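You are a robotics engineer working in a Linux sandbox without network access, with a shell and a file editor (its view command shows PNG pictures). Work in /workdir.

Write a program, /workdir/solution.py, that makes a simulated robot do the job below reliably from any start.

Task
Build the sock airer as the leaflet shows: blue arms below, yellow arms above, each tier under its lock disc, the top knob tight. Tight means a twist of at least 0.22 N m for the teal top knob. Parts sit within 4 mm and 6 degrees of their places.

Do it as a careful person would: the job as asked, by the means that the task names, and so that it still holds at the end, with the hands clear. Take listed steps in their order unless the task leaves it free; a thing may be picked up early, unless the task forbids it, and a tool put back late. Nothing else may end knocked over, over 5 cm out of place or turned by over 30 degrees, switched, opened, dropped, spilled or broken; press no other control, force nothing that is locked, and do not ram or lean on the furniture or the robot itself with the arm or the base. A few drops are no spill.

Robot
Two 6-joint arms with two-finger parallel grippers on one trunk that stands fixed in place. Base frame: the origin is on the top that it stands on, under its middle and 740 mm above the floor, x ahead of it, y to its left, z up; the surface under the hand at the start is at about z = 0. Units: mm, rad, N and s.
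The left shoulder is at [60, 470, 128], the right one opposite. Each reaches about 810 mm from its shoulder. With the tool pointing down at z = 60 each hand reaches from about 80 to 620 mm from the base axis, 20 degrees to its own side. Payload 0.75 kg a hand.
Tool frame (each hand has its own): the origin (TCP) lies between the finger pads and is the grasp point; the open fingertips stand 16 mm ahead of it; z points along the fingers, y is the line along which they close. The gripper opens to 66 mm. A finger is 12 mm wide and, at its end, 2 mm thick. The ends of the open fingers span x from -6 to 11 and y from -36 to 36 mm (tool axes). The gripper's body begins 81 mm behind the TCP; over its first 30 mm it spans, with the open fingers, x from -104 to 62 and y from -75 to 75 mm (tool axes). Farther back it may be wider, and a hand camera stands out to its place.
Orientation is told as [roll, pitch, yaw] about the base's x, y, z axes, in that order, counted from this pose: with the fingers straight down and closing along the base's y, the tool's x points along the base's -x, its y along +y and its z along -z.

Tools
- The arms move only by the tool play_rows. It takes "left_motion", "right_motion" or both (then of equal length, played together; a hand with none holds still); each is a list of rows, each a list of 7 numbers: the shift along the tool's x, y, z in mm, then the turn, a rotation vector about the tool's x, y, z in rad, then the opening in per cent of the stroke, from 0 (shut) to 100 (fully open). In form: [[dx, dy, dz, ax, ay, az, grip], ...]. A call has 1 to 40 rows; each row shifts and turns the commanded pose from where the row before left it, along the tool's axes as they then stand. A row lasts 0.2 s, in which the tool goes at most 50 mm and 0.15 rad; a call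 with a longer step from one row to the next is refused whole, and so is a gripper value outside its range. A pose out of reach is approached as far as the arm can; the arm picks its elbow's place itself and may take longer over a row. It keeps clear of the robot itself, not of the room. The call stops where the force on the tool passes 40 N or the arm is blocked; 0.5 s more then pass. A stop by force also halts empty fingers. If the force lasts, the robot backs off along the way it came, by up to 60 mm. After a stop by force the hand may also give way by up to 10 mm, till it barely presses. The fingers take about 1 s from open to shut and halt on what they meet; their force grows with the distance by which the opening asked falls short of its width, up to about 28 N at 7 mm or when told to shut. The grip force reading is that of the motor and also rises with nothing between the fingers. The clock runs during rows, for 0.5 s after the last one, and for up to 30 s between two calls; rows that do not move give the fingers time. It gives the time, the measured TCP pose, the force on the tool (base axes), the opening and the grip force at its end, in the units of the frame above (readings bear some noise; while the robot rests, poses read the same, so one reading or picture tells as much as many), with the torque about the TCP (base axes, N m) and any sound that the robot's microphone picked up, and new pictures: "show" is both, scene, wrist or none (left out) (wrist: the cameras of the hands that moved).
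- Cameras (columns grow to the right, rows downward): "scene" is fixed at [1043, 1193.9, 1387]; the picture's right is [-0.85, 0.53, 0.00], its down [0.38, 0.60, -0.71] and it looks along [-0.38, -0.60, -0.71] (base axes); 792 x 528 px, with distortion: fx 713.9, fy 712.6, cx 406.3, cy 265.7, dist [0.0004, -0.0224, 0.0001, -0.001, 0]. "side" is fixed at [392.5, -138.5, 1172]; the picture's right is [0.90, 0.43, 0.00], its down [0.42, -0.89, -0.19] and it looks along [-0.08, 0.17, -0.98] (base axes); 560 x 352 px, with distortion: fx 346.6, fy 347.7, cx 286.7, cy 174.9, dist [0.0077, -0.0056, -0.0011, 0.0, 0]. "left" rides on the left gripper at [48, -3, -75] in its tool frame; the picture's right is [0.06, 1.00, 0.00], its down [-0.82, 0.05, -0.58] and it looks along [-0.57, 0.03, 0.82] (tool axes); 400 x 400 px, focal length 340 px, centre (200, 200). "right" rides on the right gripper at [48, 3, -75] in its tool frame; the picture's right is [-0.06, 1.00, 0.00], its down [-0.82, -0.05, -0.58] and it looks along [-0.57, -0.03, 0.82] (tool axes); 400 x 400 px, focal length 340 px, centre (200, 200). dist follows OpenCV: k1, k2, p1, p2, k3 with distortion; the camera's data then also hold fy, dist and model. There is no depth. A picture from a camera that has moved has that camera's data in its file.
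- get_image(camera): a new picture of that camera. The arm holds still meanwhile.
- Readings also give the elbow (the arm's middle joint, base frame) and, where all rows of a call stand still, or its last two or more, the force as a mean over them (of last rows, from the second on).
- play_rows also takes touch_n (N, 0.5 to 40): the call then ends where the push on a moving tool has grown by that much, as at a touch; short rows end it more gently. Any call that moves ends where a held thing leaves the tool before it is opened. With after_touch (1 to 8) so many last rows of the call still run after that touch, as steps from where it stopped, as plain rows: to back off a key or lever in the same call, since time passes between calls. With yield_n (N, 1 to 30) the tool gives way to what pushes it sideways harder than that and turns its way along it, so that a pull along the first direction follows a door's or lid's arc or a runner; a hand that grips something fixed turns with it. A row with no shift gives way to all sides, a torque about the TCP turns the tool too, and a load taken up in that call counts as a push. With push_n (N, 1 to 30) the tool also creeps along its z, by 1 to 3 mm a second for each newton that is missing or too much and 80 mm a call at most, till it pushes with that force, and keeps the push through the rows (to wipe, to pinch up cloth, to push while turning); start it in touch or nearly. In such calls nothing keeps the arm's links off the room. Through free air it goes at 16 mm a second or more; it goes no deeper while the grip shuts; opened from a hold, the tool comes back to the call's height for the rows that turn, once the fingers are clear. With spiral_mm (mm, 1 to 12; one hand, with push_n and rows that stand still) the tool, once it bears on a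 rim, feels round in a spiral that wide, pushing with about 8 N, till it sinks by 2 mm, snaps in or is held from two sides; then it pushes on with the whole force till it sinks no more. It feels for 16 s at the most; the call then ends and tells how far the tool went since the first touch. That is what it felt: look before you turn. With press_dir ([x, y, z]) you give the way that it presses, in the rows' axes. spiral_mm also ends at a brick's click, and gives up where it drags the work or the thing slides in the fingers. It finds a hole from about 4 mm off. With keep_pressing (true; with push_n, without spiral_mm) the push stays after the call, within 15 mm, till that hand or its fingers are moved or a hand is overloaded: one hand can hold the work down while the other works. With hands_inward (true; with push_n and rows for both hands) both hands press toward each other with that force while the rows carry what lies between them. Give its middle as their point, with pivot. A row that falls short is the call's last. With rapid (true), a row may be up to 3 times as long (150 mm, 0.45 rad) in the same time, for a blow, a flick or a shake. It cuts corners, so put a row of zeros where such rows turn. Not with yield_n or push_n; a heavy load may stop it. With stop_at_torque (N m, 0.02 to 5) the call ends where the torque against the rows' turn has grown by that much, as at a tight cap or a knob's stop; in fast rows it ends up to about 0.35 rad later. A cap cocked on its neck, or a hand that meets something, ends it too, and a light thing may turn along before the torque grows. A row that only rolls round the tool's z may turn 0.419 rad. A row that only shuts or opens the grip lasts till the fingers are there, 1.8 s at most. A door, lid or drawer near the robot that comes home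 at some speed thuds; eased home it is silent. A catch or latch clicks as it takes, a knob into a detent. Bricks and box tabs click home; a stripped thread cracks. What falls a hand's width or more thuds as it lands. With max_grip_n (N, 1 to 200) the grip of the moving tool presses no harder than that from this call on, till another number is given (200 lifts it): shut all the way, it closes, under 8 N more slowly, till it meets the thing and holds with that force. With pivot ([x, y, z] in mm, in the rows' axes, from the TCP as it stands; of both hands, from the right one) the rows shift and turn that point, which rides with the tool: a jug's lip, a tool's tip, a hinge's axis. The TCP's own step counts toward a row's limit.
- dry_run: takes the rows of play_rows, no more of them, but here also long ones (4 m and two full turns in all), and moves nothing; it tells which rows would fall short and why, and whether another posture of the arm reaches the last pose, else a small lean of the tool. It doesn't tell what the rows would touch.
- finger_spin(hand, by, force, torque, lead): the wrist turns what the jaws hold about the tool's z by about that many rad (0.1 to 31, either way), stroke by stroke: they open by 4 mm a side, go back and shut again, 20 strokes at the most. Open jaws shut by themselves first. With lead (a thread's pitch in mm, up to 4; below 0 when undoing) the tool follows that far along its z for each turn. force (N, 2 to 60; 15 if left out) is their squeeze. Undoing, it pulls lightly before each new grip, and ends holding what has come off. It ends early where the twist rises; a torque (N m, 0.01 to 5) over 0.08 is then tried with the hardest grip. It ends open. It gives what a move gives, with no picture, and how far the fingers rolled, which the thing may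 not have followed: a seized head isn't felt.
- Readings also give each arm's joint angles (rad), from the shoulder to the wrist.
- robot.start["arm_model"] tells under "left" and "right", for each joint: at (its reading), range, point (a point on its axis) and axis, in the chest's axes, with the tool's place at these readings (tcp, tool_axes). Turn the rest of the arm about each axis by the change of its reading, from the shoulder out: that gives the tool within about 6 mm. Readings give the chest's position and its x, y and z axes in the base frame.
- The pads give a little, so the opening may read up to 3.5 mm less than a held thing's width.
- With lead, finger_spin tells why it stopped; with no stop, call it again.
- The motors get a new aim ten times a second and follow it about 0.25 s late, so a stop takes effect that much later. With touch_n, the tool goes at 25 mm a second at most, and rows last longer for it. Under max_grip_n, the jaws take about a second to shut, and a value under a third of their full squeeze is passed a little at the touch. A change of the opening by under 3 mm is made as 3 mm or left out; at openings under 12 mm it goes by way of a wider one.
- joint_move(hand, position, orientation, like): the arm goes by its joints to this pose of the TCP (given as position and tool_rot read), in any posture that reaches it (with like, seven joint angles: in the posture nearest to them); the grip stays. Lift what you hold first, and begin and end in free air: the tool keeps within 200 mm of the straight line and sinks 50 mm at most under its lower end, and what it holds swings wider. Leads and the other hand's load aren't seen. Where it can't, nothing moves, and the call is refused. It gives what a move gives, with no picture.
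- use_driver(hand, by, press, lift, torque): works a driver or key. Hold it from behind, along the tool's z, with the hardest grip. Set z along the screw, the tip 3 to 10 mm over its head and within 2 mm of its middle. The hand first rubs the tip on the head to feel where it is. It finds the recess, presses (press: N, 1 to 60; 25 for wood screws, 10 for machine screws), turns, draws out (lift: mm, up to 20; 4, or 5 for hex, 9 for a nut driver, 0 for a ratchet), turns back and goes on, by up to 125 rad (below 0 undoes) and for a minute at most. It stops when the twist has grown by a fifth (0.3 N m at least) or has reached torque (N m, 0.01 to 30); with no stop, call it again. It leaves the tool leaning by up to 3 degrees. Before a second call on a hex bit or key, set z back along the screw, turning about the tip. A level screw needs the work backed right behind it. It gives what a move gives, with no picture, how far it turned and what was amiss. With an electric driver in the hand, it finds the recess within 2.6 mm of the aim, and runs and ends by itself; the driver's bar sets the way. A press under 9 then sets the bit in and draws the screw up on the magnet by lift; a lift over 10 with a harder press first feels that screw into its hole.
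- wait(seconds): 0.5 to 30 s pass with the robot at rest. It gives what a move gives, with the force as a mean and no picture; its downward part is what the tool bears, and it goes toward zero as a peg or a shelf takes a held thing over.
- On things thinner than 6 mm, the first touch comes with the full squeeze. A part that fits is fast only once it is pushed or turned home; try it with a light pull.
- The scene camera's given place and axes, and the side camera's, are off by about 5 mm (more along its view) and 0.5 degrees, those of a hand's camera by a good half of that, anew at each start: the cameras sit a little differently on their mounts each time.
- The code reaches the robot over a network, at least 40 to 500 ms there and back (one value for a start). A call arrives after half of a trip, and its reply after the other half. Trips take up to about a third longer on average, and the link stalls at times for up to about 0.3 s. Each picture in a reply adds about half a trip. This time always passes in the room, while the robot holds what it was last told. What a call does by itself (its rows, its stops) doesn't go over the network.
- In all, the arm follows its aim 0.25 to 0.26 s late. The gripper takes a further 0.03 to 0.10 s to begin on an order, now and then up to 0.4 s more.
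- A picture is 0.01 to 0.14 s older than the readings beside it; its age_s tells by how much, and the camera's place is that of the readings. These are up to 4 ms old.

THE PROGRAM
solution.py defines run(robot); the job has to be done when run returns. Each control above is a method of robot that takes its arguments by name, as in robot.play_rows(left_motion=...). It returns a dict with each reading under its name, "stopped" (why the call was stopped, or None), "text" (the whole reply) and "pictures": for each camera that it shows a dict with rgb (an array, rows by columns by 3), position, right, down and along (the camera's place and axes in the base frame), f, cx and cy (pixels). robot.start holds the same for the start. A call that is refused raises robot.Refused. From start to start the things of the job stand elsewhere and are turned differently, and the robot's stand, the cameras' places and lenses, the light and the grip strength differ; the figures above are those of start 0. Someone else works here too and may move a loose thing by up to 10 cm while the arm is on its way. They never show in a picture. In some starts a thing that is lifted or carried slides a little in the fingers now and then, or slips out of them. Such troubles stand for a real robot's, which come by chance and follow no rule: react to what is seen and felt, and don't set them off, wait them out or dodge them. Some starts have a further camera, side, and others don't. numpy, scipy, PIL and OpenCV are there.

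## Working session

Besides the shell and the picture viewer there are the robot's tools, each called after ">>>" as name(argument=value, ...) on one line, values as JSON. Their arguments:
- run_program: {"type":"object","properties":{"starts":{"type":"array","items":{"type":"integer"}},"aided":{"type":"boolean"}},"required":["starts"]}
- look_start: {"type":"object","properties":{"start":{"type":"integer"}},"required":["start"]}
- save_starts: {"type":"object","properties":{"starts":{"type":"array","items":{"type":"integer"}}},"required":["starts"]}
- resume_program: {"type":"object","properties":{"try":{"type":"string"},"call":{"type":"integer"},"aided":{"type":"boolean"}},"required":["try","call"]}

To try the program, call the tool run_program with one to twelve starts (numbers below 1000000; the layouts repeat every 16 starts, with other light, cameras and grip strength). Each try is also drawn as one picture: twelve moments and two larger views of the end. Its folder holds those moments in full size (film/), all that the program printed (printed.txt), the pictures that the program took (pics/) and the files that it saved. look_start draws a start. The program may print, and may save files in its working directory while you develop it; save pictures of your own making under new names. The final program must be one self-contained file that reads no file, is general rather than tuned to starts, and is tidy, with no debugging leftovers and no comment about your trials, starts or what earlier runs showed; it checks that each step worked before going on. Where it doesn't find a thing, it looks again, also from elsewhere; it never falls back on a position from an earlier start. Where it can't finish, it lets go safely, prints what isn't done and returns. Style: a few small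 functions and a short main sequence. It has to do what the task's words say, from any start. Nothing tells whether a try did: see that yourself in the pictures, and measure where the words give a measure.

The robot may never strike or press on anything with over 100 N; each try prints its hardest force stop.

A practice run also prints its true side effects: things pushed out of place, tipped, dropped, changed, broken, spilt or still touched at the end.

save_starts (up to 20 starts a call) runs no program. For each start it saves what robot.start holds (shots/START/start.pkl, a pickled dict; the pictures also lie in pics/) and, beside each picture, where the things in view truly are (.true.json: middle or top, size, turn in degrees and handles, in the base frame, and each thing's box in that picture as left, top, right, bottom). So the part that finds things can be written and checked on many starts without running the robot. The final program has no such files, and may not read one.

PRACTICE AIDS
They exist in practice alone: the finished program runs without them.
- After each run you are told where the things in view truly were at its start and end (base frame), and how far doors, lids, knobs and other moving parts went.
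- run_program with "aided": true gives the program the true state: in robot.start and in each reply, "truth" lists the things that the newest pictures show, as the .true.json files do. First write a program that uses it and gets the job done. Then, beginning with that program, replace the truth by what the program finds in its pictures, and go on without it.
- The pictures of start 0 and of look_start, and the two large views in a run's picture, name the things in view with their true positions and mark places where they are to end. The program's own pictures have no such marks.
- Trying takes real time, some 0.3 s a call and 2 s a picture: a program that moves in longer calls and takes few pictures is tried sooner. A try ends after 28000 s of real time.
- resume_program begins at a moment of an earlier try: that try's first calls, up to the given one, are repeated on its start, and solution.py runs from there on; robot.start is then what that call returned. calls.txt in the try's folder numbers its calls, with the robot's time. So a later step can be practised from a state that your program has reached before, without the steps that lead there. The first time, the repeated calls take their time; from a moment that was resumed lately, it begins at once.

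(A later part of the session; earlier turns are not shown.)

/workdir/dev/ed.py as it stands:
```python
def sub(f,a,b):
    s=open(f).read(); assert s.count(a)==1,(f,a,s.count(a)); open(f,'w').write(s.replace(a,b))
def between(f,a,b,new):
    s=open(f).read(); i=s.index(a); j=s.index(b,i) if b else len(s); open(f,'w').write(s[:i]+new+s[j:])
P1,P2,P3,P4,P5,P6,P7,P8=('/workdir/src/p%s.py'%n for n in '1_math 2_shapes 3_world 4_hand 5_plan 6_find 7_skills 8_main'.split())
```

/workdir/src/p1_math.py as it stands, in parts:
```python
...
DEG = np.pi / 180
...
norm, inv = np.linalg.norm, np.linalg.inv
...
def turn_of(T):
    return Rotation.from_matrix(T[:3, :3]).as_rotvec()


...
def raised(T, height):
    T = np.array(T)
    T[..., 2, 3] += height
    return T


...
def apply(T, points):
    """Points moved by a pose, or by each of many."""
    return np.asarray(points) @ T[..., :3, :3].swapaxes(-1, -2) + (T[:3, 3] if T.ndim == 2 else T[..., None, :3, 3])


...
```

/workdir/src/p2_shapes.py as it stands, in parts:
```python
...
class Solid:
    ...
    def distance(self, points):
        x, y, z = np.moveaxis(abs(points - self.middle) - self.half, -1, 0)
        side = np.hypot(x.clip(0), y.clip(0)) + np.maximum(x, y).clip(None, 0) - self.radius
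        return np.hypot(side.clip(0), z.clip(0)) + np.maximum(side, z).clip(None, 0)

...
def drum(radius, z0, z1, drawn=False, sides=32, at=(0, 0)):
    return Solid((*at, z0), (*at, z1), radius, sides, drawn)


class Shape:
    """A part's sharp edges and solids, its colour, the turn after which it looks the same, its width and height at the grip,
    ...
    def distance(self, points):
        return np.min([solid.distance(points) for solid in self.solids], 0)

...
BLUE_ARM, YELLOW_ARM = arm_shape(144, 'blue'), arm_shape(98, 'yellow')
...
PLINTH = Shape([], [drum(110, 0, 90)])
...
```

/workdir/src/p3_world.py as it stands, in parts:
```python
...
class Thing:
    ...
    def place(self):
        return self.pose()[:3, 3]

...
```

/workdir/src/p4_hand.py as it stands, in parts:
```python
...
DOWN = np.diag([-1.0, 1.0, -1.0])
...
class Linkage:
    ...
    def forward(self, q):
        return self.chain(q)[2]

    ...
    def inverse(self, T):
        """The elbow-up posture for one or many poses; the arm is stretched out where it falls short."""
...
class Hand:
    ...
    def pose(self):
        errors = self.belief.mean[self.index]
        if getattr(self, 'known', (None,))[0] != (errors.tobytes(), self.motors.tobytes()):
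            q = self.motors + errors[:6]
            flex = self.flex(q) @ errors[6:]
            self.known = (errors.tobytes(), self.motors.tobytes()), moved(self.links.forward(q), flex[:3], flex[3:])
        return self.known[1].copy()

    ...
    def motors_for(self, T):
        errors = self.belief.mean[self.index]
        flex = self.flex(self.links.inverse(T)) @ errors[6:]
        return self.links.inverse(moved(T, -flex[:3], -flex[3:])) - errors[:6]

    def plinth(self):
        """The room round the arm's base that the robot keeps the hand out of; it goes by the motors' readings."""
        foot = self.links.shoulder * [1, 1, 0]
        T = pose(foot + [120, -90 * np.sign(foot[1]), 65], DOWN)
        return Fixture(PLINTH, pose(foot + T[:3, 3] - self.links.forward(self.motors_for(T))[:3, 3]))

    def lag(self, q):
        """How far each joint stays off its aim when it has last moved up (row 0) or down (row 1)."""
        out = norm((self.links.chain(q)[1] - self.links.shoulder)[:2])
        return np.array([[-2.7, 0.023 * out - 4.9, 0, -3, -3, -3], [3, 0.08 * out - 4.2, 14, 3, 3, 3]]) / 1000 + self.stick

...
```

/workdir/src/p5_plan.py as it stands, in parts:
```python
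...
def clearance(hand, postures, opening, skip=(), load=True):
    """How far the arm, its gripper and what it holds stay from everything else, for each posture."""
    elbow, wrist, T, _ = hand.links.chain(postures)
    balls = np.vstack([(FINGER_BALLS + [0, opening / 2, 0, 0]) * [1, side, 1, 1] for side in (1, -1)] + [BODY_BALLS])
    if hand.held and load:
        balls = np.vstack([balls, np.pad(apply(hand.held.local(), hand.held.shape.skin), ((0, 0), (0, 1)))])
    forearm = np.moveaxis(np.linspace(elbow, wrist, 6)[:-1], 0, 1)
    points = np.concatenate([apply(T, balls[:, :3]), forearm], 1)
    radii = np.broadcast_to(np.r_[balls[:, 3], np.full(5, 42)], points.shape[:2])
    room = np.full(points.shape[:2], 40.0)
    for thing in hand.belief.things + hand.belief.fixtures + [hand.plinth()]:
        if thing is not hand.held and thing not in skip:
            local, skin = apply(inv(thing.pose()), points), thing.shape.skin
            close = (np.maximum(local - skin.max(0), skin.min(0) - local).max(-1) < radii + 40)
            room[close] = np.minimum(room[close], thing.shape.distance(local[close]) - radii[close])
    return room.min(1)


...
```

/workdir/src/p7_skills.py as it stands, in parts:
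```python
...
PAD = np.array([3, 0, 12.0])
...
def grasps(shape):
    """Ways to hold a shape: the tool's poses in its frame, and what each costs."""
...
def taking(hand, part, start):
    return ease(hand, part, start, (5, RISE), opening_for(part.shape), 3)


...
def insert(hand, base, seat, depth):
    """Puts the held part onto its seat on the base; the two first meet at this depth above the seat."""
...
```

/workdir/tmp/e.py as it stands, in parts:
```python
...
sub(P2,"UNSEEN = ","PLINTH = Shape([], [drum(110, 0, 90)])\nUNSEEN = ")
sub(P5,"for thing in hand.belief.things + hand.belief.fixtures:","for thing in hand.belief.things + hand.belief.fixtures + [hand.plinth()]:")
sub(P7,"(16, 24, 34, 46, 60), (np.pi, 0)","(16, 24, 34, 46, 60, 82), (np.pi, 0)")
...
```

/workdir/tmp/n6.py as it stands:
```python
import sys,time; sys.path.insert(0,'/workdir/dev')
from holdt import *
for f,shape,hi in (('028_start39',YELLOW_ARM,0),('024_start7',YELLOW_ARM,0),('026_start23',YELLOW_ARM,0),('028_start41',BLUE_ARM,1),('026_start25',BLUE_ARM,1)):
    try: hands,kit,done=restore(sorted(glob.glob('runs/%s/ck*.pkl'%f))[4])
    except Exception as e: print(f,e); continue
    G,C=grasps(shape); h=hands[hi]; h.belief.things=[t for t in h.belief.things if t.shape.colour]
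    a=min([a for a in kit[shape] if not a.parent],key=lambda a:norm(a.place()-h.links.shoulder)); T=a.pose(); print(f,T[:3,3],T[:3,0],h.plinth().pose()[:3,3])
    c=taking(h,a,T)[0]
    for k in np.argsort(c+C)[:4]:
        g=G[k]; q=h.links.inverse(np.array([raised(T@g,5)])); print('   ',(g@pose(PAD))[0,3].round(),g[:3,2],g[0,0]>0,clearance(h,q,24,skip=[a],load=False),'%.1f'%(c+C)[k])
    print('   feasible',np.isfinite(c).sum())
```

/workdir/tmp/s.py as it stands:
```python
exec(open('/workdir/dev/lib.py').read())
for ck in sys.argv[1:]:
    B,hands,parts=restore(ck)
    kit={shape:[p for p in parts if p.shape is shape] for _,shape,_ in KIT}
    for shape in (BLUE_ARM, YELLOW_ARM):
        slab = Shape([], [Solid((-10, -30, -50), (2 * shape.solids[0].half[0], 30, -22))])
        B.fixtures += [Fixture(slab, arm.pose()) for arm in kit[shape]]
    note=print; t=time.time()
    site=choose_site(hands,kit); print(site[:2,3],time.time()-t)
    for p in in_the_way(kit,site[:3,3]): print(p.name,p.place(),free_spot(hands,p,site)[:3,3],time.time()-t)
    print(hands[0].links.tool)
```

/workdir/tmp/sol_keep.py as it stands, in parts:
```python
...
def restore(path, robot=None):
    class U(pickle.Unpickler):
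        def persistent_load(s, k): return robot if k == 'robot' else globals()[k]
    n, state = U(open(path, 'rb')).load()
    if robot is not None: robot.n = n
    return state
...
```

```bash
cd /workdir && cat src/p8_main.py; cat dev/ck.sh dev/ex12.py
```

```text
# ---------------------------------------------------------------- the job

KIT = (('foot', FOOT, 1), ('dish', DISH, 1), ('long pole', LONG_POLE, 1), ('short pole', SHORT_POLE, 1), ('hub', HUB, 2), ('lock disc', DISC, 2),
       ('knob', KNOB, 1), ('blue arm', BLUE_ARM, 6), ('yellow arm', YELLOW_ARM, 6), ('pole holder', HOLDER, 1))
SMALL = (HUB, DISC, KNOB)


def two_hands(robot):
    belief = Belief()
    hands = [Hand(robot, belief, side) for side in ('left', 'right')]
    hands[0].other, hands[1].other = hands[::-1]
    return hands


def survey(hands, kit):
    """Finds all the parts."""
    belief = hands[0].belief
    belief.fixtures = [Fixture(ROOM), Fixture(UNSEEN)]
    for hand in hands:
        hand.jump(raised(hand.pose(), 270 - hand.pose()[2, 3]))
    for hand in hands:
        park(hand)
    search(hands, sum(kit.values(), []))
    belief.fixtures.pop()
    for shape in (BLUE_ARM, YELLOW_ARM):
        orient(hands, kit[shape])
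        slab = Shape([], [Solid((-10, -30, -50), (2 * shape.solids[0].half[0], 30, -26))])
        belief.fixtures += [Fixture(slab, arm.pose()) for arm in kit[shape]]


def leaflet(hands, kit):
    """The leaflet's steps: the part, what it goes on, its seat there and the depth of the fit."""
    (foot,), (dish,), (long,), (short,) = (kit[shape] for shape in (FOOT, DISH, LONG_POLE, SHORT_POLE))
    yield dish, foot, pose(22 * Z), 40
    for tier, (pole, base, height, shape) in enumerate(((long, foot, 34, BLUE_ARM), (short, long, 160, YELLOW_ARM))):
        hub, body, end = kit[HUB][tier], pole.shape.solids[0].half[2] * 2, pole.shape.top
        yield pole, base, pose(height * Z), base.shape.top + 2 - height
        yield hub, pole, pose(body * Z), end + 2 - body
        while arms := [arm for arm in kit[shape] if arm.parent is not hub]:
            slots = free_slots(hands, hub, kit[shape])
            yield best_arm(hands, arms, [hub.pose() @ slot for slot in slots]), hub, slots[0], TAB
        yield kit[DISC][tier], pole, pose((body + 35) * Z), end + 2 - body - 35
    yield kit[KNOB][0], short, pose(132 * Z), 14


def free_slots(hands, hub, arms):
    """The hub's empty slots; those farthest from the hand that brings the arms come first."""
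    slots = [pose(turn=k * SIXTH * Z) @ pose((18.85, 0, 24)) for k in range(6)]
    slots = [slot for slot in slots if not any(arm.parent is hub and gap(arm.local(), slot)[0] < 9 for arm in arms)]
    shoulder = min((hand.links.shoulder for hand in hands), key=lambda shoulder: sum(norm(shoulder - arm.place()) for arm in arms))
    return sorted(slots, key=lambda slot: -norm(apply(hub.pose(), slot[:3, 3]) - shoulder))


def nearest_first(kit, point):
    for parts in kit.values():
        parts.sort(key=lambda part: norm((part.place() - point)[:2]))


def in_the_way(kit, point):
    """The small parts that would lie under the airer at this point."""
    swept = kit[FOOT][0].belief.near(kit[FOOT][0].place(), point, 70)
    return [part for shape in SMALL for part in kit[shape] if norm((part.place() - point)[:2]) < (160 if part is kit[HUB][0] else 245)
            or part in swept and norm(part.place() - point) < norm(part.place() - kit[FOOT][0].place()) + 20]


def rehearse(hands, kit, site):
    """What it would cost to build the airer with its foot at this pose."""
    belief, parts = hands[0].belief, sum(kit.values(), [])
    state, things, places = belief.state(), belief.things, [(part.base, part.parent) for part in parts]
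    nearest_first(kit, site[:3, 3])
    costs = [0.3 * len(in_the_way(kit, site[:3, 3]))]
    belief.things = [thing for thing in belief.things if thing.shape not in SMALL]
    kit[FOOT][0].put(site, 0)
    for part, base, seat, depth in leaflet(hands, kit):
        if part.shape in SMALL:
            belief.things.append(part)
        else:
            costs.append(min(12, plan(hands, part, part.pose(), base.pose() @ seat, depth)[0]))
        part.put(seat, 0, base)
    belief.go_back(state)
    belief.things = things
    for part, (base, parent) in zip(parts, places):
        part.base, part.parent = base, parent
    note('site', site[:2, 3], round(yaw_of(site) / DEG), np.round(costs, 1), sum(costs))
    return sum(costs)


def choose_site(hands, kit):
    """The pose of the foot at which both hands can best reach all that they have to."""
    here, skip = kit[FOOT][0].pose(), kit[FOOT] + [part for shape in SMALL for part in kit[shape]]
    points = [np.array([x, y, 0.0]) for x in (175, 205) for y in (-40, -10, 20, 50, 80)]
    sites = [here] + [pose(point, SIXTH / 2 * Z) for point in points if room_at(hands[0].belief, point, skip) > 115]
    site = min(sites, key=lambda site: rehearse(hands, kit, site) + 1.5 * (site is not here))
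    nearest_first(kit, site[:3, 3])
    return site


def free_hand(hand):
    """Puts down what the hand still holds, or else lets go, and draws back. Tells whether a part was put down."""
    part = hand.held
    if part and part.homes and abs(hand.width - part.shape.width) < 3.5:
        local, parent = part.homes.pop()
        hand.glide(raised(hand.pose(), 20))
        if parent:
            insert(hand, parent, local, 26)
            release(hand, parent, local, 26)
        else:
            set_down(hand, local if part.shape in (FOOT, DISH) else spot_for_held(hand))
        return True
    if part:
        part.put(part.pose(), 0)
        let_go(hand, 50)
    elif not hand.parked:
        hand.grip(min(66, hand.width + 9))
        hand.glide(raised(hand.pose(), 30))
    return False


def recover(hands, part):
    """After a step has failed: frees the hands and finds the part again."""
    if not any([free_hand(hand) for hand in hands]):
        part.belief.things = [thing for thing in part.belief.things if thing is not part]
        note('GONE', part.name, part.place())
        if part.shape is FOOT:
            search(hands, [part], [(0.5, FOOT, part.pose())])
        else:
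            locate(hands, part)
        note('FOUND', part.place(), np.arccos(part.pose()[2, 2]) / DEG); tshow(part.name.split()[-1])


def persist(action, hands, part, *how):
    """Does something with a part; if that fails, finds the part anew and tries again."""
    for part.failures in range(10):
        try:
            if part.failures:
                recover(hands, part)
            return action(hands, part, *how)
        except Trouble as trouble:
            note('TROUBLE', trouble); tshow(None)
            print('Trouble:', trouble)
    raise Trouble('gave up on the ' + part.name)


def prepare(hands, kit):
    """Clears a site for the airer and stands the foot there."""
    foot = kit[FOOT][0]
    persist(inspect, hands, foot)
    site = choose_site(hands, kit)
    for part in in_the_way(kit, site[:3, 3]):
        persist(put_aside, hands, part, raised(site, 200), site[:3, 3])
    for _ in range(3):
        note('FOOT', foot.place(), yaw_of(foot.pose()) / DEG, site[:3, 3], yaw_of(site) / DEG); tshow('foot')
        if norm(foot.place() - site[:3, 3]) > 9 or abs(wrap(yaw_of(foot.pose()) - yaw_of(site), SIXTH)) > 5 * DEG:
            persist(slide, hands, foot, site)
            persist(inspect, hands, foot)
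    align(hands, foot)


def withdraw(hands):
    """Leaves both hands empty and clear of the airer."""
    for hand in hands:
        for _ in range(3):
            with contextlib.suppress(Trouble, hand.robot.Refused):
                if hand.held:
                    free_hand(hand)
                if not hand.parked:
                    park(hand)


def run(robot):
    hands, done = two_hands(robot), []
    kit = {shape: [Thing(hands[0].belief, name, shape, np.eye(4), spread(0, 0)) for _ in range(count)] for name, shape, count in KIT}
    try:
        survey(hands, kit)
        prepare(hands, kit)
        for part, base, seat, depth in leaflet(hands, kit):
            persist(mount, hands, part, base, seat, depth)
            done.append(part)
        print('The airer is built and its knob is tight.')
    except (Trouble, robot.Refused) as trouble:
        left = [part.name for _, shape, _ in KIT[1:-1] for part in kit[shape] if part not in done]
        print('Not finished: %s. Still to be fitted: %s.' % (trouble, ', '.join(left)))
    withdraw(hands)
#!/bin/bash
# ck.sh exfile checkpoint|None extra
cd /workdir; bash dev/build.sh dbg.py $1
if [ "$2" = None ]; then echo "CK=None" >> solution.py; else echo "CK='/workdir/runs/$2.pkl'" >> solution.py; fi
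echo "$3" >> solution.py

def run(robot):
    robot=Recorder(robot); t0=time.process_time()
    try:
        if CK: hands,kit,done=restore(CK,robot)
        else:
            hands=two_hands(robot)
            kit = {shape: [Thing(hands[0].belief, name, shape, np.eye(4), spread(0, 0)) for _ in range(count)] for name, shape, count in KIT}
            survey(hands,kit); done=-1; checkpoint((hands,kit,done))
        if done<0 and LAST>=0:
            prepare(hands,kit); done=0; checkpoint((hands,kit,done)); tshow('foot')
        for s in leaflet(hands,kit):
            if done>=LAST: break
            if s[0].parent is s[1]: continue
            persist(mount,hands,*s); done+=1; checkpoint((hands,kit,done))
        note('DONE')
    except Trouble as e: print(e); note('FAILED',e)
    withdraw(hands)
    note('cpu',time.process_time()-t0)
```

```bash
cd /workdir && cat dev/holdt.py | head -30; cat dev/build.sh; for r in "110, 0, 90" "116, 0, 85" "122, 0, 88"; do sed -i "s/^PLINTH = .*/PLINTH = Shape([], [drum($r)])/" src/p2_shapes.py; echo "== $r"; bash dev/ck.sh ex12.py None "LAST=20" ; python tmp/n6.py 2>&1 | cut -c1-150; done
```

```text
import sys; sys.path.insert(0,'/workdir')
import solution as S
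from solution import *
import glob
S.View.see=S._see; S.note=lambda *a:None
def load(f):
    hand,view,truth=restore(f); view.image=cv2.GaussianBlur(view.rgb.astype(np.float32),(0,0),0.7); view.borders={}; return hand,view,truth
def true_tilt(part,truth):
    m=apply(part.pose(),part.shape.skin.min(0)/2+part.shape.skin.max(0)/2)
    c=[(norm(np.array(t['centre'])-m),t) for t in truth if part.name.split()[-1] in t['name'] and (part.name.split()[0] in t['name'])]
    c=[x for x in c if x[0]<35 and x[1]['centre'][2]>part.pose()[2,3]-30]
    return min(c,key=lambda x:x[0])[1]['tilt'] if c else -1
if __name__=='__main__':
  for f in sorted(sum([glob.glob('tmp/snap/%s'%a) for a in sys.argv[1:]],[])):
    hand,view,truth=load(f); part=hand.held; b=part.belief; before=b.mean.copy(),b.cov.copy(); was=part.local(); out=[]
    tt=true_tilt(part,truth)
    for d in (spread([0.3,0,0.3],[0,0.2,0]),spread([3,0.3,3],[0.5,8,1])):
        b.mean,b.cov=before[0].copy(),before[1].copy(); part.loosen(d,part.hold); view.see([part],0.1)
        e=inv(was@part.hold)@part.local()@part.hold
        out.append((part.score[0],part.score[1],e[0,3],e[2,3],turn_of(e)[1]/DEG,np.arccos(min(1,part.pose()[2,2]))/DEG))
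    print(f[9:],part.name.replace(' ','_'),tt,*['%.2f %d %.1f %.1f %.1f %.1f'%o for o in out],flush=True)
#!/bin/bash
# build.sh extra files...
cd /workdir; cat src/p*.py > solution.py
for f in "$@"; do cat dev/$f >> solution.py; done
python3 -m py_compile solution.py
== 110, 0, 90
028_start39 [187.77 379.94  50.02] [0.4  0.92 0.  ] [ 64.62 478.39   0.68]
    16.0 [ 0.34 -0.   -0.94] True [8.52] 1.1
    16.0 [ 0.5  -0.   -0.87] True [11.62] 1.2
    16.0 [-0.5   0.   -0.87] False [3.58] 1.2
    16.0 [ 0.34 -0.   -0.94] False [5.65] 1.2
   feasible 51
024_start7 [192.23 384.28  49.87] [ 0.4   0.92 -0.  ] [ 68.57 483.15  -1.56]
    16.0 [-0.5   0.   -0.87] False [5.77] 1.0
    16.0 [-0.34  0.   -0.94] False [3.08] 1.0
    24.0 [-0.34  0.   -0.94] False [4.82] 1.1
    16.0 [ 0.34 -0.   -0.94] True [8.47] 1.1
   feasible 67
026_start23 list index out of range
028_start41 [ 174.21 -399.57   49.9 ] [-0.05  1.   -0.  ] [  58.75 -474.41    0.91]
    16.0 [-0.34  0.   -0.94] False [9.92] 0.6
    16.0 [-0.17  0.   -0.98] False [5.8] 0.7
    24.0 [-0.17  0.   -0.98] False [10.67] 0.7
    24.0 [-0.34  0.   -0.94] False [15.21] 0.7
   feasible 64
026_start25 [ 174.   -400.51   49.97] [-0.06  1.   -0.  ] [  58.78 -474.47   -1.49]
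    16.0 [-0.34  0.   -0.94] False [10.26] 0.6
    16.0 [-0.17  0.   -0.98] False [6.51] 0.7
    24.0 [-0.17  0.   -0.98] False [10.99] 0.7
    24.0 [-0.34  0.   -0.94] False [15.28] 0.7
   feasible 64
== 116, 0, 85
028_start39 [187.77 379.94  50.02] [0.4  0.92 0.  ] [ 64.62 478.39   0.68]
    16.0 [ 0.34 -0.   -0.94] True [8.29] 1.1
    16.0 [ 0.34 -0.   -0.94] False [5.65] 1.2
    16.0 [ 0.5  -0.   -0.87] True [8.65] 1.3
    24.0 [ 0.34 -0.   -0.94] True [5.48] 1.4
   feasible 40
024_start7 [192.23 384.28  49.87] [ 0.4   0.92 -0.  ] [ 68.57 483.15  -1.56]
    16.0 [-0.34  0.   -0.94] False [3.08] 1.0
    16.0 [ 0.34 -0.   -0.94] True [8.47] 1.1
    24.0 [-0.34  0.   -0.94] False [3.35] 1.2
    16.0 [ 0.34 -0.   -0.94] False [6.02] 1.2
   feasible 53
026_start23 list index out of range
028_start41 [ 174.21 -399.57   49.9 ] [-0.05  1.   -0.  ] [  58.75 -474.41    0.91]
    16.0 [-0.34  0.   -0.94] False [7.43] 0.7
    24.0 [-0.34  0.   -0.94] False [12.05] 0.8
    16.0 [-0.17  0.   -0.98] False [4.83] 0.8
    24.0 [-0.17  0.   -0.98] False [8.37] 0.8
   feasible 64
026_start25 [ 174.   -400.51   49.97] [-0.06  1.   -0.  ] [  58.78 -474.47   -1.49]
    16.0 [-0.34  0.   -0.94] False [6.6] 0.8
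    24.0 [-0.17  0.   -0.98] False [9.17] 0.8
    24.0 [-0.34  0.   -0.94] False [11.89] 0.8
    16.0 [-0.5   0.   -0.87] False [9.26] 0.8
   feasible 64
== 122, 0, 88
028_start39 [187.77 379.94  50.02] [0.4  0.92 0.  ] [ 64.62 478.39   0.68]
    82.0 [-0.34  0.   -0.94] False [5.12] 2.5
    82.0 [-0.17  0.   -0.98] False [3.71] 2.5
    82.0 [-0.5   0.   -0.87] False [6.25] 2.6
    82.0 [-0.64  0.   -0.77] False [7.44] 2.9
   feasible 8
024_start7 [192.23 384.28  49.87] [ 0.4   0.92 -0.  ] [ 68.57 483.15  -1.56]
    16.0 [ 0.17 -0.   -0.98] True [3.35] 1.3
    16.0 [ 0.34 -0.   -0.94] True [3.83] 1.3
    16.0 [ 0.34 -0.   -0.94] False [3.83] 1.4
    16.0 [ 0.5  -0.   -0.87] True [4.1] 1.5
   feasible 17
026_start23 list index out of range
028_start41 [ 174.21 -399.57   49.9 ] [-0.05  1.   -0.  ] [  58.75 -474.41    0.91]
    24.0 [-0.34  0.   -0.94] False [5.44] 1.0
    34.0 [-0.34  0.   -0.94] False [11.7] 1.0
    24.0 [-0.5   0.   -0.87] False [8.92] 1.1
    34.0 [-0.17  0.   -0.98] False [7.35] 1.1
   feasible 56
026_start25 [ 174.   -400.51   49.97] [-0.06  1.   -0.  ] [  58.78 -474.47   -1.49]
    24.0 [-0.34  0.   -0.94] False [5.89] 1.0
    34.0 [-0.34  0.   -0.94] False [12.15] 1.0
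    34.0 [-0.17  0.   -0.98] False [8.2] 1.1
    24.0 [-0.5   0.   -0.87] False [8.68] 1.1
   feasible 60
```

```bash
cd /workdir && sed -i "s/^PLINTH = .*/PLINTH = Shape([], [drum(116, 0, 85)])/" src/p2_shapes.py; bash dev/ck.sh ex12.py None "LAST=20"; ls runs/028_start39/ck*.pkl | tail -3; grep -nE "TROUBLE|GONE|FOUND|FAILED|>>" runs/028_start39/notes.txt | head -12; cat > tmp/n7.py <<'E'
import sys,time; sys.path.insert(0,'/workdir/dev')
from holdt import *
fs=sorted(glob.glob('runs/028_start39/ck*.pkl'))
for f in (fs[4],fs[-2],fs[-1]):
    hands,kit,done=restore(f); shape=YELLOW_ARM
    G,C=grasps(shape); h=hands[0]; h.belief.things=[t for t in h.belief.things if t.shape.colour]
    a=min([a for a in kit[shape] if not a.parent],key=lambda a:norm(a.place()-h.links.shoulder)); T=a.pose(); print(f,done,T[:3,3],T[:3,0],h.plinth().pose()[:3,3])
    c=taking(h,a,T)[0]
    for k in np.argsort(c+C)[:4]:
        g=G[k]; q=h.links.inverse(np.array([raised(T@g,5)])); M=h.links.forward(h.motors_for(T@g))
        print('   ',(g@pose(PAD))[0,3].round(),g[:3,2],g[0,0]>0,clearance(h,q,24,skip=[a],load=False),'%.1f'%(c+C)[k],(T@g)[:3,3]-M[:3,3],norm(M[:2,3]-[60,470]).round(1),(turn_of(T@g@inv(M))/DEG))
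E
python tmp/n7.py
```

```text
runs/028_start39/ck0490.pkl
runs/028_start39/ck0523.pkl
runs/028_start39/ck0552.pkl
441:[370]    >> ['stopped in row 6 (right hand): the held thing left the tool; the commanded pose is now the measured one']
442:[370] TROUBLE the blue arm has slipped out
444:[372] GONE blue arm [ 435.29 -311.72   90.16]
451:[379] FOUND [ 436.26 -315.8    49.58] 0.5715881631398531
668:[556]    >> ["left hand out of reach, approached as far as the arm can: row 2 (row 2: the arm would meet the robot's body; short by 7.0 mm and 0.0 rad)"]
673:[560]    >> ["left hand out of reach, approached as far as the arm can: row 2 (row 2: the arm would meet the robot's body; short by 4.0 mm and 0.0 rad)"]
675:[561]    >> ["left hand out of reach, approached as far as the arm can: row 4 (row 4: the arm would meet the robot's body; short by 4.0 mm and 0.0 rad)"]
678:[563]    >> ["left hand out of reach, approached as far as the arm can: row 1 (row 1: the arm would meet the robot's body; short by 3.0 mm and 0.0 rad)"]
680:[564]    >> ["left hand out of reach, approached as far as the arm can: row 5 (row 5: the arm would meet the robot's body; short by 4.0 mm and 0.0 rad)"]
682:[565]    >> ["left hand out of reach, approached as far as the arm can: row 2 (row 2: the arm would meet the robot's body; short by 3.0 mm and 0.0 rad)"]
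684:[566]    >> ["left hand out of reach, approached as far as the arm can: row 1 (row 1: the arm would meet the robot's body; short by 3.0 mm and 0.0 rad)"]
686:[567]    >> ["left hand out of reach, approached as far as the arm can: row 5 (row 5: the arm would meet the robot's body; short by 4.0 mm and 0.0 rad)"]
runs/028_start39/ck0227.pkl 3 [187.77 379.94  50.02] [0.4  0.92 0.  ] [ 64.62 478.39   0.68]
    16.0 [ 0.34 -0.   -0.94] True [8.29] 1.1 [10.58  2.35  5.32] 147.2 [ 3.45 -2.89 -7.05]
    16.0 [ 0.34 -0.   -0.94] False [5.65] 1.2 [10.53  2.72  5.49] 146.4 [ 3.58 -2.85 -6.99]
    16.0 [ 0.5  -0.   -0.87] True [8.65] 1.3 [12.17 -1.35  6.34] 144.1 [ 2.9  -2.63 -7.23]
    24.0 [ 0.34 -0.   -0.94] True [5.48] 1.4 [10.48  2.78  5.51] 146.1 [ 3.6  -2.8  -7.03]
runs/028_start39/ck0523.pkl 13 [187.72 380.09  50.  ] [0.4  0.92 0.  ] [ 64.7  478.67   0.12]
    16.0 [ 0.34 -0.   -0.94] True [8.39] 1.1 [10.52  2.69  4.7 ] 147.3 [ 3.46 -2.82 -7.  ]
    16.0 [ 0.34 -0.   -0.94] False [5.52] 1.2 [10.47  3.06  4.87] 146.5 [ 3.58 -2.78 -6.94]
    16.0 [ 0.5  -0.   -0.87] True [8.99] 1.3 [12.05 -0.98  5.7 ] 144.3 [ 2.91 -2.56 -7.17]
    24.0 [ 0.34 -0.   -0.94] True [5.35] 1.4 [10.42  3.12  4.88] 146.2 [ 3.61 -2.73 -6.98]
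runs/028_start39/ck0552.pkl 14 [187.77 380.08  50.  ] [0.4  0.92 0.  ] [ 64.01 480.     0.14]
    16.0 [ 0.34 -0.   -0.94] True [8.42] 1.1 [9.75 4.02 4.71] 148.7 [ 3.42 -2.83 -7.1 ]
    16.0 [ 0.5  -0.   -0.87] True [10.09] 1.2 [11.25  0.38  5.71] 145.8 [ 2.88 -2.56 -7.26]
    16.0 [ 0.34 -0.   -0.94] False [5.56] 1.2 [9.71 4.4  4.88] 148.0 [ 3.55 -2.79 -7.04]
    24.0 [ 0.34 -0.   -0.94] True [5.39] 1.4 [9.66 4.45 4.9 ] 147.6 [ 3.57 -2.74 -7.08]
```

```bash
cd /workdir && cat dev/ed.py && python - <<'E'
import sys; sys.path.insert(0,'dev')
from ed import *
between(P4,'    def plinth(self):','    def lag(self, q):','''    def as_read(self, postures):
        """The tool's poses as the motors would read them, from the foot of the arm; it holds best near that foot."""
        foot = self.links.shoulder * [1, 1, 0]
        T = pose(foot + [120, -90 * np.sign(foot[1]), 65], DOWN)
        return pose(-foot) @ self.links.forward(postures + self.motors_for(T) - self.links.inverse(T))

''')
E
sed -n 105,118p src/p4_hand.py
```

```text
def sub(f,a,b):
    s=open(f).read(); assert s.count(a)==1,(f,a,s.count(a)); open(f,'w').write(s.replace(a,b))
def between(f,a,b,new):
    s=open(f).read(); i=s.index(a); j=s.index(b,i) if b else len(s); open(f,'w').write(s[:i]+new+s[j:])
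P1,P2,P3,P4,P5,P6,P7,P8=('/workdir/src/p%s.py'%n for n in '1_math 2_shapes 3_world 4_hand 5_plan 6_find 7_skills 8_main'.split())
        flex = self.flex(self.links.inverse(T)) @ errors[6:]
        return self.links.inverse(moved(T, -flex[:3], -flex[3:])) - errors[:6]

    def as_read(self, postures):
        """The tool's poses as the motors would read them, from the foot of the arm; it holds best near that foot."""
        foot = self.links.shoulder * [1, 1, 0]
        T = pose(foot + [120, -90 * np.sign(foot[1]), 65], DOWN)
        return pose(-foot) @ self.links.forward(postures + self.motors_for(T) - self.links.inverse(T))

    def lag(self, q):
        """How far each joint stays off its aim when it has last moved up (row 0) or down (row 1)."""
        out = norm((self.links.chain(q)[1] - self.links.shoulder)[:2])
        return np.array([[-2.7, 0.023 * out - 4.9, 0, -3, -3, -3], [3, 0.08 * out - 4.2, 14, 3, 3, 3]]) / 1000 + self.stick
```

```bash
cd /workdir && python - <<'E'
import sys; sys.path.insert(0,'dev')
from ed import *
sub(P5,'''    if hand.held and load:
        balls''','''    allowed = (PLINTH.distance(apply(hand.as_read(postures), balls[:, :3])) - balls[:, 3]).min(1)
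    if hand.held and load:
        balls''')
sub(P5,"hand.belief.things + hand.belief.fixtures + [hand.plinth()]:","hand.belief.things + hand.belief.fixtures:")
sub(P5,"    return room.min(1)\n","    return np.minimum(room.min(1), allowed)\n")
sub(P2,"PLINTH = Shape([], [drum(116, 0, 85)])","PLINTH = drum(116, 0, 85)")
E
bash dev/ck.sh ex12.py None "LAST=20"; sed -i 's/,h.plinth().pose()\[:3,3\])/)/' tmp/n6.py tmp/n7.py; python tmp/n6.py | cut -c1-120; python tmp/n7.py | tail -5
```

```text
028_start39 [187.77 379.94  50.02] [0.4  0.92 0.  ]
    24.0 [-0.5   0.   -0.87] False [6.22] 1.2
    16.0 [-0.5   0.   -0.87] False [3.58] 1.2
    16.0 [-0.64  0.   -0.77] False [9.47] 1.2
    34.0 [-0.5   0.   -0.87] False [10.26] 1.3
   feasible 36
024_start7 [192.23 384.28  49.87] [ 0.4   0.92 -0.  ]
    16.0 [-0.5   0.   -0.87] False [7.66] 0.9
    16.0 [-0.34  0.   -0.94] False [3.08] 1.0
    24.0 [-0.5   0.   -0.87] False [10.63] 1.0
    24.0 [-0.34  0.   -0.94] False [4.82] 1.1
   feasible 48
026_start23 list index out of range
028_start41 [ 174.21 -399.57   49.9 ] [-0.05  1.   -0.  ]
    24.0 [-0.34  0.   -0.94] False [8.1] 0.9
    24.0 [-0.17  0.   -0.98] False [5.76] 0.9
    16.0 [-0.34  0.   -0.94] False [3.81] 1.0
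    34.0 [-0.17  0.   -0.98] False [11.17] 1.0
   feasible 62
026_start25 [ 174.   -400.51   49.97] [-0.06  1.   -0.  ]
    24.0 [-0.17  0.   -0.98] False [7.21] 0.8
    24.0 [-0.34  0.   -0.94] False [8.79] 0.9
    34.0 [-0.17  0.   -0.98] False [12.51] 0.9
    16.0 [-0.34  0.   -0.94] False [3.48] 1.0
   feasible 63
runs/028_start39/ck0552.pkl 14 [187.77 380.08  50.  ] [0.4  0.92 0.  ]
    24.0 [-0.5   0.   -0.87] False [6.22] 1.2 [-11.8   10.76  -5.7 ] 168.2 [ 3.9  -0.71 -7.59]
    16.0 [-0.5   0.   -0.87] False [3.57] 1.2 [-11.54  10.86  -5.89] 168.4 [ 3.92 -0.86 -7.58]
    16.0 [-0.64  0.   -0.77] False [9.48] 1.2 [-14.78   9.23  -6.3 ] 170.4 [ 3.24 -0.85 -7.77]
    34.0 [-0.5   0.   -0.87] False [10.28] 1.3 [-12.09  10.61  -5.45] 168.4 [ 3.86 -0.53 -7.59]
```

```bash
cd /workdir && cat > dev/final.sh <<'E'
#!/bin/bash
# the tidy single file
cd /workdir; cat src/p*.py | grep -vE '(^|[ ;])(note|show|tshow)\(' > ${1:-solution.py}
python3 -m py_compile ${1:-solution.py}
E
bash dev/final.sh tmp/final.py; wc tmp/final.py; grep -nE '(^|[ ;])(note|show|tshow)\(' src/p*.py | grep -vE '^[^:]*:[0-9]+: *(note|show|tshow)\(' ; python -m pyflakes tmp/final.py 2>&1 | head; cat src/p1_math.py src/p3_world.py
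```

```text
 1750 11871 90016 tmp/final.py
src/p7_skills.py:123:    d = inv(was @ part.hold) @ part.local() @ part.hold; note('HOLD', part.name, d[:3, 3], turn_of(d) / DEG)
src/p7_skills.py:213:    d = inv(seat @ droop) @ part.local(); note('RESULT', part.name, d[:3, 3], turn_of(d) / DEG)
python3.13: No module named pyflakes
"""Builds the sock airer: foot, dish, long pole, hub, blue arms, disc, short pole, hub, yellow arms, disc, knob.

Units are mm and rad. A pose is a 4 x 4 matrix in the base frame.
"""
import contextlib
import functools
import itertools

import cv2
import numpy as np
from scipy.linalg import block_diag
from scipy.optimize import linear_sum_assignment
from scipy.sparse.csgraph import dijkstra
from scipy.spatial import ConvexHull
from scipy.spatial.transform import Rotation

DEG = np.pi / 180
SIXTH = np.pi / 3
X, Y, Z = np.eye(3)
norm, inv = np.linalg.norm, np.linalg.inv


class Trouble(Exception):
    """A step did not work."""


# ---------------------------------------------------------------- geometry

def skew(v):
    return np.array([[0, -v[2], v[1]], [v[2], 0, -v[0]], [-v[1], v[0], 0]])


def unit(v):
    return v / (norm(v, axis=-1, keepdims=True) + 1e-12)


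def wrap(angle, period=2 * np.pi):
    return (angle + period / 2) % period - period / 2


def pose(place=(0, 0, 0), turn=(0, 0, 0)):
    """The pose at a place, turned by a rotation vector or matrix."""
    T, turn = np.eye(4), np.asarray(turn, float)
    T[:3, :3] = turn if turn.ndim == 2 else cv2.Rodrigues(turn)[0]
    T[:3, 3] = place
    return T


def turn_of(T):
    return Rotation.from_matrix(T[:3, :3]).as_rotvec()


def yaw_of(T):
    return np.arctan2(T[1, 0] - T[0, 1], T[0, 0] + T[1, 1])


def moved(T, shift=(0, 0, 0), turn=(0, 0, 0)):
    """T, turned about its own origin and shifted, both in base axes."""
    return pose(T[:3, 3] + shift, pose(turn=turn)[:3, :3] @ T[:3, :3])


def raised(T, height):
    T = np.array(T)
    T[..., 2, 3] += height
    return T


def level(T):
    """The base frame's axes in the frame of T."""
    return pose(turn=T[:3, :3].T)


def between(A, B, share):
    return moved(A, share * (B[:3, 3] - A[:3, 3]), share * turn_of(B @ inv(A)))


def gap(A, B):
    """Distance and angle between two poses."""
    return norm(A[:3, 3] - B[:3, 3]), norm(turn_of(B @ inv(A)))


def apply(T, points):
    """Points moved by a pose, or by each of many."""
    return np.asarray(points) @ T[..., :3, :3].swapaxes(-1, -2) + (T[:3, 3] if T.ndim == 2 else T[..., None, :3, 3])


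def lever(offset):
    """Carries a small shift and turn over to a point at this offset."""
    return np.block([[np.eye(3), -skew(offset)], [np.zeros((3, 3)), np.eye(3)]])


def both(T):
    """Turns a small shift and turn from the axes of T into base axes."""
    return np.kron(np.eye(2), T[:3, :3])


def axes_pose(place, x, y, z):
    return pose(place, Rotation.from_matrix(np.array([x, y, z], float).T).as_matrix())


def spin(axis, angles):
    """Rotation matrices about the x (0), y (1) or z (2) axis for an array of angles."""
    R = np.zeros(np.shape(angles) + (3, 3))
    i, j = (axis + 1) % 3, (axis + 2) % 3
    R[..., axis, axis] = 1
    R[..., i, i] = R[..., j, j] = np.cos(angles)
    R[..., j, i] = np.sin(angles)
    R[..., i, j] = -np.sin(angles)
    return R


# ---------------------------------------------------------------- what is known of the world

class Belief:
    """One Gaussian over the errors of the arms and cameras and the poses of all things."""

    def __init__(self):
        self.mean, self.cov, self.things, self.fixtures = np.zeros(0), np.zeros((0, 0)), [], []

    def add(self, spread):
        start = len(self.mean)
        self.mean, self.cov = np.pad(self.mean, (0, len(spread))), np.pad(self.cov, (0, len(spread)))
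        index = np.arange(start, len(self.mean))
        self.forget(index, spread)
        return index

    def forget(self, index, spread):
        self.mean[index] = self.cov[index] = self.cov[:, index] = 0
        self.cov[index, index] = np.square(spread)

    def blur(self, index, spread, keep=1.0):
        self.mean[index] *= keep
        self.cov[index] *= keep
        self.cov[:, index] *= keep
        self.cov[index, index] += np.square(spread)

    def state(self):
        return self.mean.copy(), self.cov.copy()

    def go_back(self, state):
        self.mean, self.cov = (a.copy() for a in state)

    def near(self, a, b, reach):
        """The things that, seen from above, come within reach of the line from a to b."""
        way = (b - a)[:2]
        places = np.array([thing.place()[:2] for thing in self.things]).reshape(-1, 2) - a[:2]
        far = norm(places - np.outer(np.clip(places @ way / (way @ way + 1e-9), 0, 1), way), axis=1)
        return [thing for thing, off in zip(self.things, far) if off < reach + thing.shape.size + 30]


class Fixture:
    """Something that only stands in the way."""

    def __init__(self, shape, T=np.eye(4)):
        self.shape, self.pose = shape, T.copy


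def clear_of(mask, pixels):
    """Which pixels lie in the picture and outside the mask."""
    ok = ((pixels > 2) & (pixels < np.array(mask.shape[::-1]) - 3)).all(-1)
    ok[ok] = ~mask[pixels[ok][:, 1].astype(int), pixels[ok][:, 0].astype(int)]
    return ok


def spread(mm, degrees):
    return np.r_[np.broadcast_to(mm, 3), np.broadcast_to(degrees, 3) * DEG]


class Thing:
    """A rigid thing that stands in the room or rides on a parent (a hand or another thing)."""

    def __init__(self, belief, name, shape, local, doubt, parent=None):
        self.belief, self.name, self.shape, self.parent, self.base = belief, name, shape, parent, local
        self.index, self.vote, self.score, self.failures = belief.add(doubt), 0.0, (0, 0), 0
        self.hold, self.homes, self.rest, self.strokes = np.eye(4), [], None, []

    def local(self):
        error = self.belief.mean[self.index]
        return self.base @ pose(error[:3], error[3:])

    def pose(self):
        return self.parent.pose() @ self.local() if self.parent else self.local()

    def place(self):
        return self.pose()[:3, 3]

    def entries(self):
        """Carries a small shift and turn in the thing's own axes over to its entries of the belief."""
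        turn = self.belief.mean[self.index[3:]]
        return block_diag(pose(turn=turn)[:3, :3], pose(turn=turn / 2)[:3, :3])

    def suppose(self, T):
        """Sets the belief's mean so that the thing is at T."""
        error = inv(self.base) @ self.local() @ inv(self.pose()) @ T
        self.belief.mean[self.index] = np.r_[error[:3, 3], turn_of(error)]

    def slope(self):
        """How the belief's entries shift and turn this thing."""
        T, J = self.pose(), np.zeros((6, len(self.belief.mean)))
        if self.parent:
            J = lever(T[:3, 3] - self.parent.pose()[:3, 3]) @ self.parent.slope()
        J[:, self.index] += both(T) @ self.entries().T
        return J

    def put(self, local, doubt, parent=None, about=np.eye(4)):
        self.base, self.parent = local, parent
        self.belief.forget(self.index, 0)
        self.loosen(doubt, about)

    def loosen(self, doubt, about=np.eye(4)):
        """Adds doubt, given in the axes of a pose in the thing's own frame."""
        shifts = self.entries() @ lever(-about[:3, 3]) @ both(about) * doubt
        self.belief.cov[np.ix_(self.index, self.index)] += shifts @ shifts.T


class Camera(Thing):
    """A hand's camera."""

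    def __init__(self, hand, picture):
        mount = inv(hand.aim) @ axes_pose(picture['position'], picture['right'], picture['down'], picture['along'])
        super().__init__(hand.belief, hand.side, None, mount, spread([2, 2, 3.2], 0.35), hand)
        self.focal, self.centre, self.size = picture['f'], np.array([picture['cx'], picture['cy']]) - 0.5, picture['rgb'].shape[:2]
        self.tints = []

    def project(self, points, eye):
        local = (points - eye[..., None, :3, 3]) @ eye[..., :3, :3]
        return local[..., :2] / np.maximum(local[..., 2:], 1) * self.focal + self.centre

    def cover(self, bodies, margin=11):
        """The mask of convex bodies that are given by points in the tool's frame."""
        mask = np.zeros(self.size, np.uint8)
        for points in bodies:
            cv2.fillConvexPoly(mask, cv2.convexHull(self.project(points, self.local()).clip(-9e3, 9e3).astype(np.int32)), 1)
        return cv2.dilate(mask, np.ones((margin, margin))) > 0


class View:
    """A hand camera's picture, and the fitting of the things' edges to it."""

    def __init__(self, picture, camera, mask):
        self.camera, self.belief, self.rgb, self.mask = camera, camera.belief, picture['rgb'], mask
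        self.image = cv2.GaussianBlur(self.rgb.astype(np.float32), (0, 0), 0.7)
        self.project, self.borders = camera.project, {}

    def border(self, shape):
        """How much an edge counts at each pixel: that of a rounded shape lies where its colour ends, not at shading within it."""
        if shape not in self.borders:
            self.borders[shape] = np.ones(self.mask.shape, np.float32)
            if not shape.edges:
                own, block = (cv2.blur(likeness(self, shape.colour), (3, 3)) > 0.3).astype(np.float32), np.ones((7, 7))
                self.borders[shape] = 0.5 + 0.5 * cv2.dilate(own, block) - cv2.erode(own, block)
        return self.borders[shape]

    def sample(self, pixels, image=None):
        pixels = pixels.astype(np.float32)
        return cv2.remap(self.image if image is None else image, pixels[..., 0], pixels[..., 1], cv2.INTER_LINEAR,
                         borderMode=cv2.BORDER_REPLICATE)

    def outline(self, thing, T=None):
        """The thing's visible edge points: in its own frame, as pixels, and their normals in the picture."""
        eye, T = self.camera.pose(), thing.pose() if T is None else T
        edges = thing.shape.outline(apply(inv(T), eye[:3, 3]))
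        edges = edges[clear_of(self.mask, self.project(apply(T, edges[:, :3]), eye))]
        for other in self.belief.near(T[:3, 3], eye[:3, 3], thing.shape.size):
            back = inv(T if other is thing else other.pose())
            edges = edges[~other.shape.hides(apply(back @ T, edges[:, :3]), apply(back, eye[:3, 3]))]
        edges = edges[np.unique(self.project(apply(T, edges[:, :3]), eye) // 2.5 @ [1, 1000], return_index=True)[1]]
        points = apply(T, edges[:, :3])
        pixels = self.project(points, eye)
        along = unit(self.project(points + 0.1 * edges[:, 3:] @ T[:3, :3].T, eye) - pixels)
        return edges[:, :3], pixels, np.c_[along[:, 1], -along[:, 0]]

    def edges(self, shape, pixels, normals, reach):
        """How far along its normal each point lies from an edge in the picture, and how clear that edge is."""
        steps = np.arange(-reach - 1, reach + 1.01, 0.5)
        across = pixels[:, None] + steps[:, None] * normals[:, None]
        profile = sum(self.sample(across + side * normals[:, None, ::-1] * [-1, 1]) for side in (-1, 0, 1)) / 3
        profile = 2.5 * profile - 1.5 * profile.mean(-1, keepdims=True)
        slope, steps = norm(profile[:, 2:] - profile[:, :-2], axis=2), steps[2:-2]
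        before, middle, after = slope[:, :-2], slope[:, 1:-1], slope[:, 2:]
        peaks = ((middle >= before) & (middle > after)) * self.sample(across[:, 2:-2], self.border(shape))
        score = peaks * np.sqrt(middle) * np.exp(-0.5 * (steps / reach) ** 2)
        best = np.arange(len(pixels)), score.argmax(1)
        bend = np.minimum(before[best] - 2 * middle[best] + after[best], -1e-6)
        offset = steps[best[1]] + 0.25 * np.clip((before[best] - after[best]) / bend, -1, 1)
        return offset, np.clip((middle[best] - 3) / 8, 0, 1) * (score[best] > 0)

    def match(self, thing):
        """The share of the thing's visible edge points that lie on edges of the picture, and their number."""
        local, pixels, normals = self.outline(thing)
        if len(pixels) < 8:
            return 0.0, len(pixels)
        offset, clear = self.edges(thing.shape, pixels, normals, 3)
        offset = offset * np.sign(((pixels - pixels.mean(0)) * normals).sum(1))
        offset = offset - np.clip(np.median(offset), -0.7, 0.7)
        scale = self.camera.focal / norm(apply(thing.pose(), local) - self.camera.place(), axis=1)
        tinted = np.mean(self.sample(pixels[:, None], self.border(thing.shape)) > 0.6)
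        return np.mean((abs(offset) < 0.6 + 0.3 * scale) * clear) * min(1, 0.3 + 2 * tinted), len(pixels)

    def evidence(self, thing, local, targets, normals, clear, width):
        """Normal equations that pull a thing's edge points onto their targets."""
        eye, T = self.camera.pose(), thing.pose()
        points = apply(T, local)
        pixels = self.project(points, eye)
        miss = ((targets - pixels) * normals).sum(1)
        rate = np.stack([((self.project(points + 0.01 * axis, eye) - pixels) * normals).sum(1) * 100 for axis in (X, Y, Z)], 1)
        swell = np.sign(((pixels - pixels.mean(0)) * normals).sum(1)) * (0.2 + 0.2 * norm(rate, axis=1))
        rate = np.c_[rate, np.cross(points - points.mean(0), rate), swell]
        weight = clear / (1 + (miss / width) ** 2) ** 2 / 0.7 ** 2
        firm, pull = rate.T @ (rate * weight[:, None]), rate.T @ (weight * miss)
        sight = points.mean(0) - eye[:3, 3]
        along, far = np.outer(unit(sight), unit(sight)), (norm(sight) / 150) ** 2
        floor = np.diag(np.r_[spread(0.15, 0.2), 1] ** 2)
        floor[:3, :3] += along * (0.7 * far) ** 2
        floor[3:6, 3:6] += (np.eye(3) - along) * (0.9 * DEG * far) ** 2
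        soften = inv(np.eye(7) + firm @ floor)[:6]
        J = lever(points.mean(0) - T[:3, 3]) @ thing.slope() - lever(points.mean(0) - eye[:3, 3]) @ self.camera.slope()
        return J.T @ soften @ firm[:, :6] @ J, J.T @ soften @ pull

    def fit(self, things, prior, reaches, first=()):
        """Moves the belief's mean to where the things fit the picture; returns the information gained."""
        belief, firm = self.belief, np.zeros_like(self.belief.cov)
        for reach in reaches:
            pairs, first = list(first), ()
            for thing in things if not pairs else ():
                local, pixels, normals = self.outline(thing)
                if len(local) >= 8:
                    offset, clear = self.edges(thing.shape, pixels, normals, reach)
                    pairs.append((thing, local, pixels + offset[:, None] * normals, normals, clear, 0.35 * reach))
            for _ in range(2 if pairs else 0):
                firm, pull = (sum(part) for part in zip(*[self.evidence(*pair) for pair in pairs]))
                pull = pull + firm @ (belief.mean - prior)
                belief.mean = prior + belief.cov @ np.linalg.solve(np.eye(len(prior)) + firm @ belief.cov, pull)
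        return firm

    def doubt(self, thing):
        """How unsure the thing's place in the picture is (pixels), and poses that cover the doubt about its turn and distance."""
        eye, T = self.camera.pose(), thing.pose()
        J = both(T).T @ (thing.slope() - lever(T[:3, 3] - eye[:3, 3]) @ self.camera.slope())
        cov, eye = J @ self.belief.cov @ J.T, inv(T) @ eye
        middle = thing.shape.outline(eye[:3, 3])[:, :3].mean(0)
        sight, place = middle - eye[:3, 3], lever(middle)[:3] @ cov @ lever(middle)[:3].T
        pixels = np.sqrt(np.linalg.eigvalsh(eye[:3, :2].T @ place @ eye[:3, :2])[-1]) * self.camera.focal / norm(sight)
        variances, axes = np.linalg.eigh(cov[3:, 3:])
        spans, step = np.minimum(2.5 * np.sqrt(variances), np.where(abs(axes[2]) > 0.7, min(thing.shape.period, SIXTH) / 2, 1)), 5 * DEG
        spans = np.r_[spans, 2.5 / np.sqrt(sight @ inv(place) @ sight)]
        while np.prod(2 * (spans // step) + 1) > 200:
            step *= 1.1
        grid = np.array(list(itertools.product(*[np.arange(-n, n + 1) for n in spans // step])))
        pivot = cov[:3, 3:] @ inv(cov[3:, 3:]) if thing.parent else skew(middle)
        return pixels, [(steps, T @ pose(pivot @ turn + steps[3] * step * sight, turn)) for steps, turn in zip(grid, grid[:, :3] @ axes.T * step)]

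    def guesses(self, thing, within):
        """The best poses for the thing within its doubt, each with its edge points and their targets."""
        pixels_off, poses = self.doubt(thing)
        span = min(3 * pixels_off, within)
        step = max(1.5, span / 20)
        blurred = cv2.GaussianBlur(self.image, (0, 0), 0.6 * step)
        slopes = [cv2.Sobel(blurred, -1, *d) * (step / 12) * (self.border(thing.shape) * ~self.mask)[..., None] for d in ((1, 0), (0, 1))]
        grid = np.arange(-(span // step), span // step + 1) * step
        shifts, found = np.stack(np.meshgrid(grid, grid), -1).reshape(-1, 2), []
        for steps, T in poses:
            local, pixels, normals = (a[::1 + len(a) // 200] for a in self.outline(thing, T))
            if len(local) < 8:
                continue
            gx, gy = (self.sample(pixels + shifts[:, None], slope) for slope in slopes)
            on, off = gx * normals[:, :1] + gy * normals[:, 1:], gx * normals[:, 1:] - gy * normals[:, :1]
            score = (norm(on, axis=2).clip(0, 8) - norm(off, axis=2).clip(0, 8)).mean(1)
            score *= np.exp(-0.02 * (norm(shifts, axis=1) / pixels_off) ** 2)
            found += [(score[i], np.r_[shifts[i] / step, 1.3 * steps], T, local, pixels + shifts[i], normals) for i in np.argsort(-score)[:12]]
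        kept = []
        for guess in sorted(found, key=lambda g: -g[0]):
            if len(kept) < 2 + len(poses) ** 0.4 and all(norm(guess[1] - other[1]) > 2.5 for other in kept):
                kept.append(guess)
        return [(T, [(thing, local, targets, normals, np.ones(len(local)), 1e3)]) for _, _, T, local, targets, normals in kept]

    def see(self, things, least=0.45, within=60):
        """Updates the belief with each of the things that the picture shows; returns those."""
        belief, seen = self.belief, []
        for thing in things:
            thing.score = 0, 0
            if len(self.outline(thing)[0]) < 20:
                continue
            prior, tries = belief.mean.copy(), []
            starts = [((3,), thing.pose(), ())] + [((22, 12), thing.pose(), ())] * (not thing.shape.edges)
            for reaches, T, guess in starts + [((3,), *guess) for guess in self.guesses(thing, within)]:
                belief.mean = prior.copy()
                thing.suppose(T)
                firm = self.fit([thing], prior, (*reaches, 4, 3, 2, 2), guess)
                change = belief.mean - prior
                surprise = change @ np.linalg.solve(belief.cov + 1e-12 * np.eye(len(prior)), change)
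                share, count = self.match(thing)
                tries.append((share - 0.003 * surprise, count, belief.mean, firm))
            score, count, mean, firm = max(tries, key=lambda t: t[0] * min(1, t[1] / 30))
            belief.mean = prior
            thing.score = score, count
            if score >= least and count >= 20:
                cov = np.linalg.solve(np.eye(len(prior)) + belief.cov @ firm, belief.cov)
                belief.mean, belief.cov = mean, (cov + cov.T) / 2
                seen.append(thing)
        return seen
```

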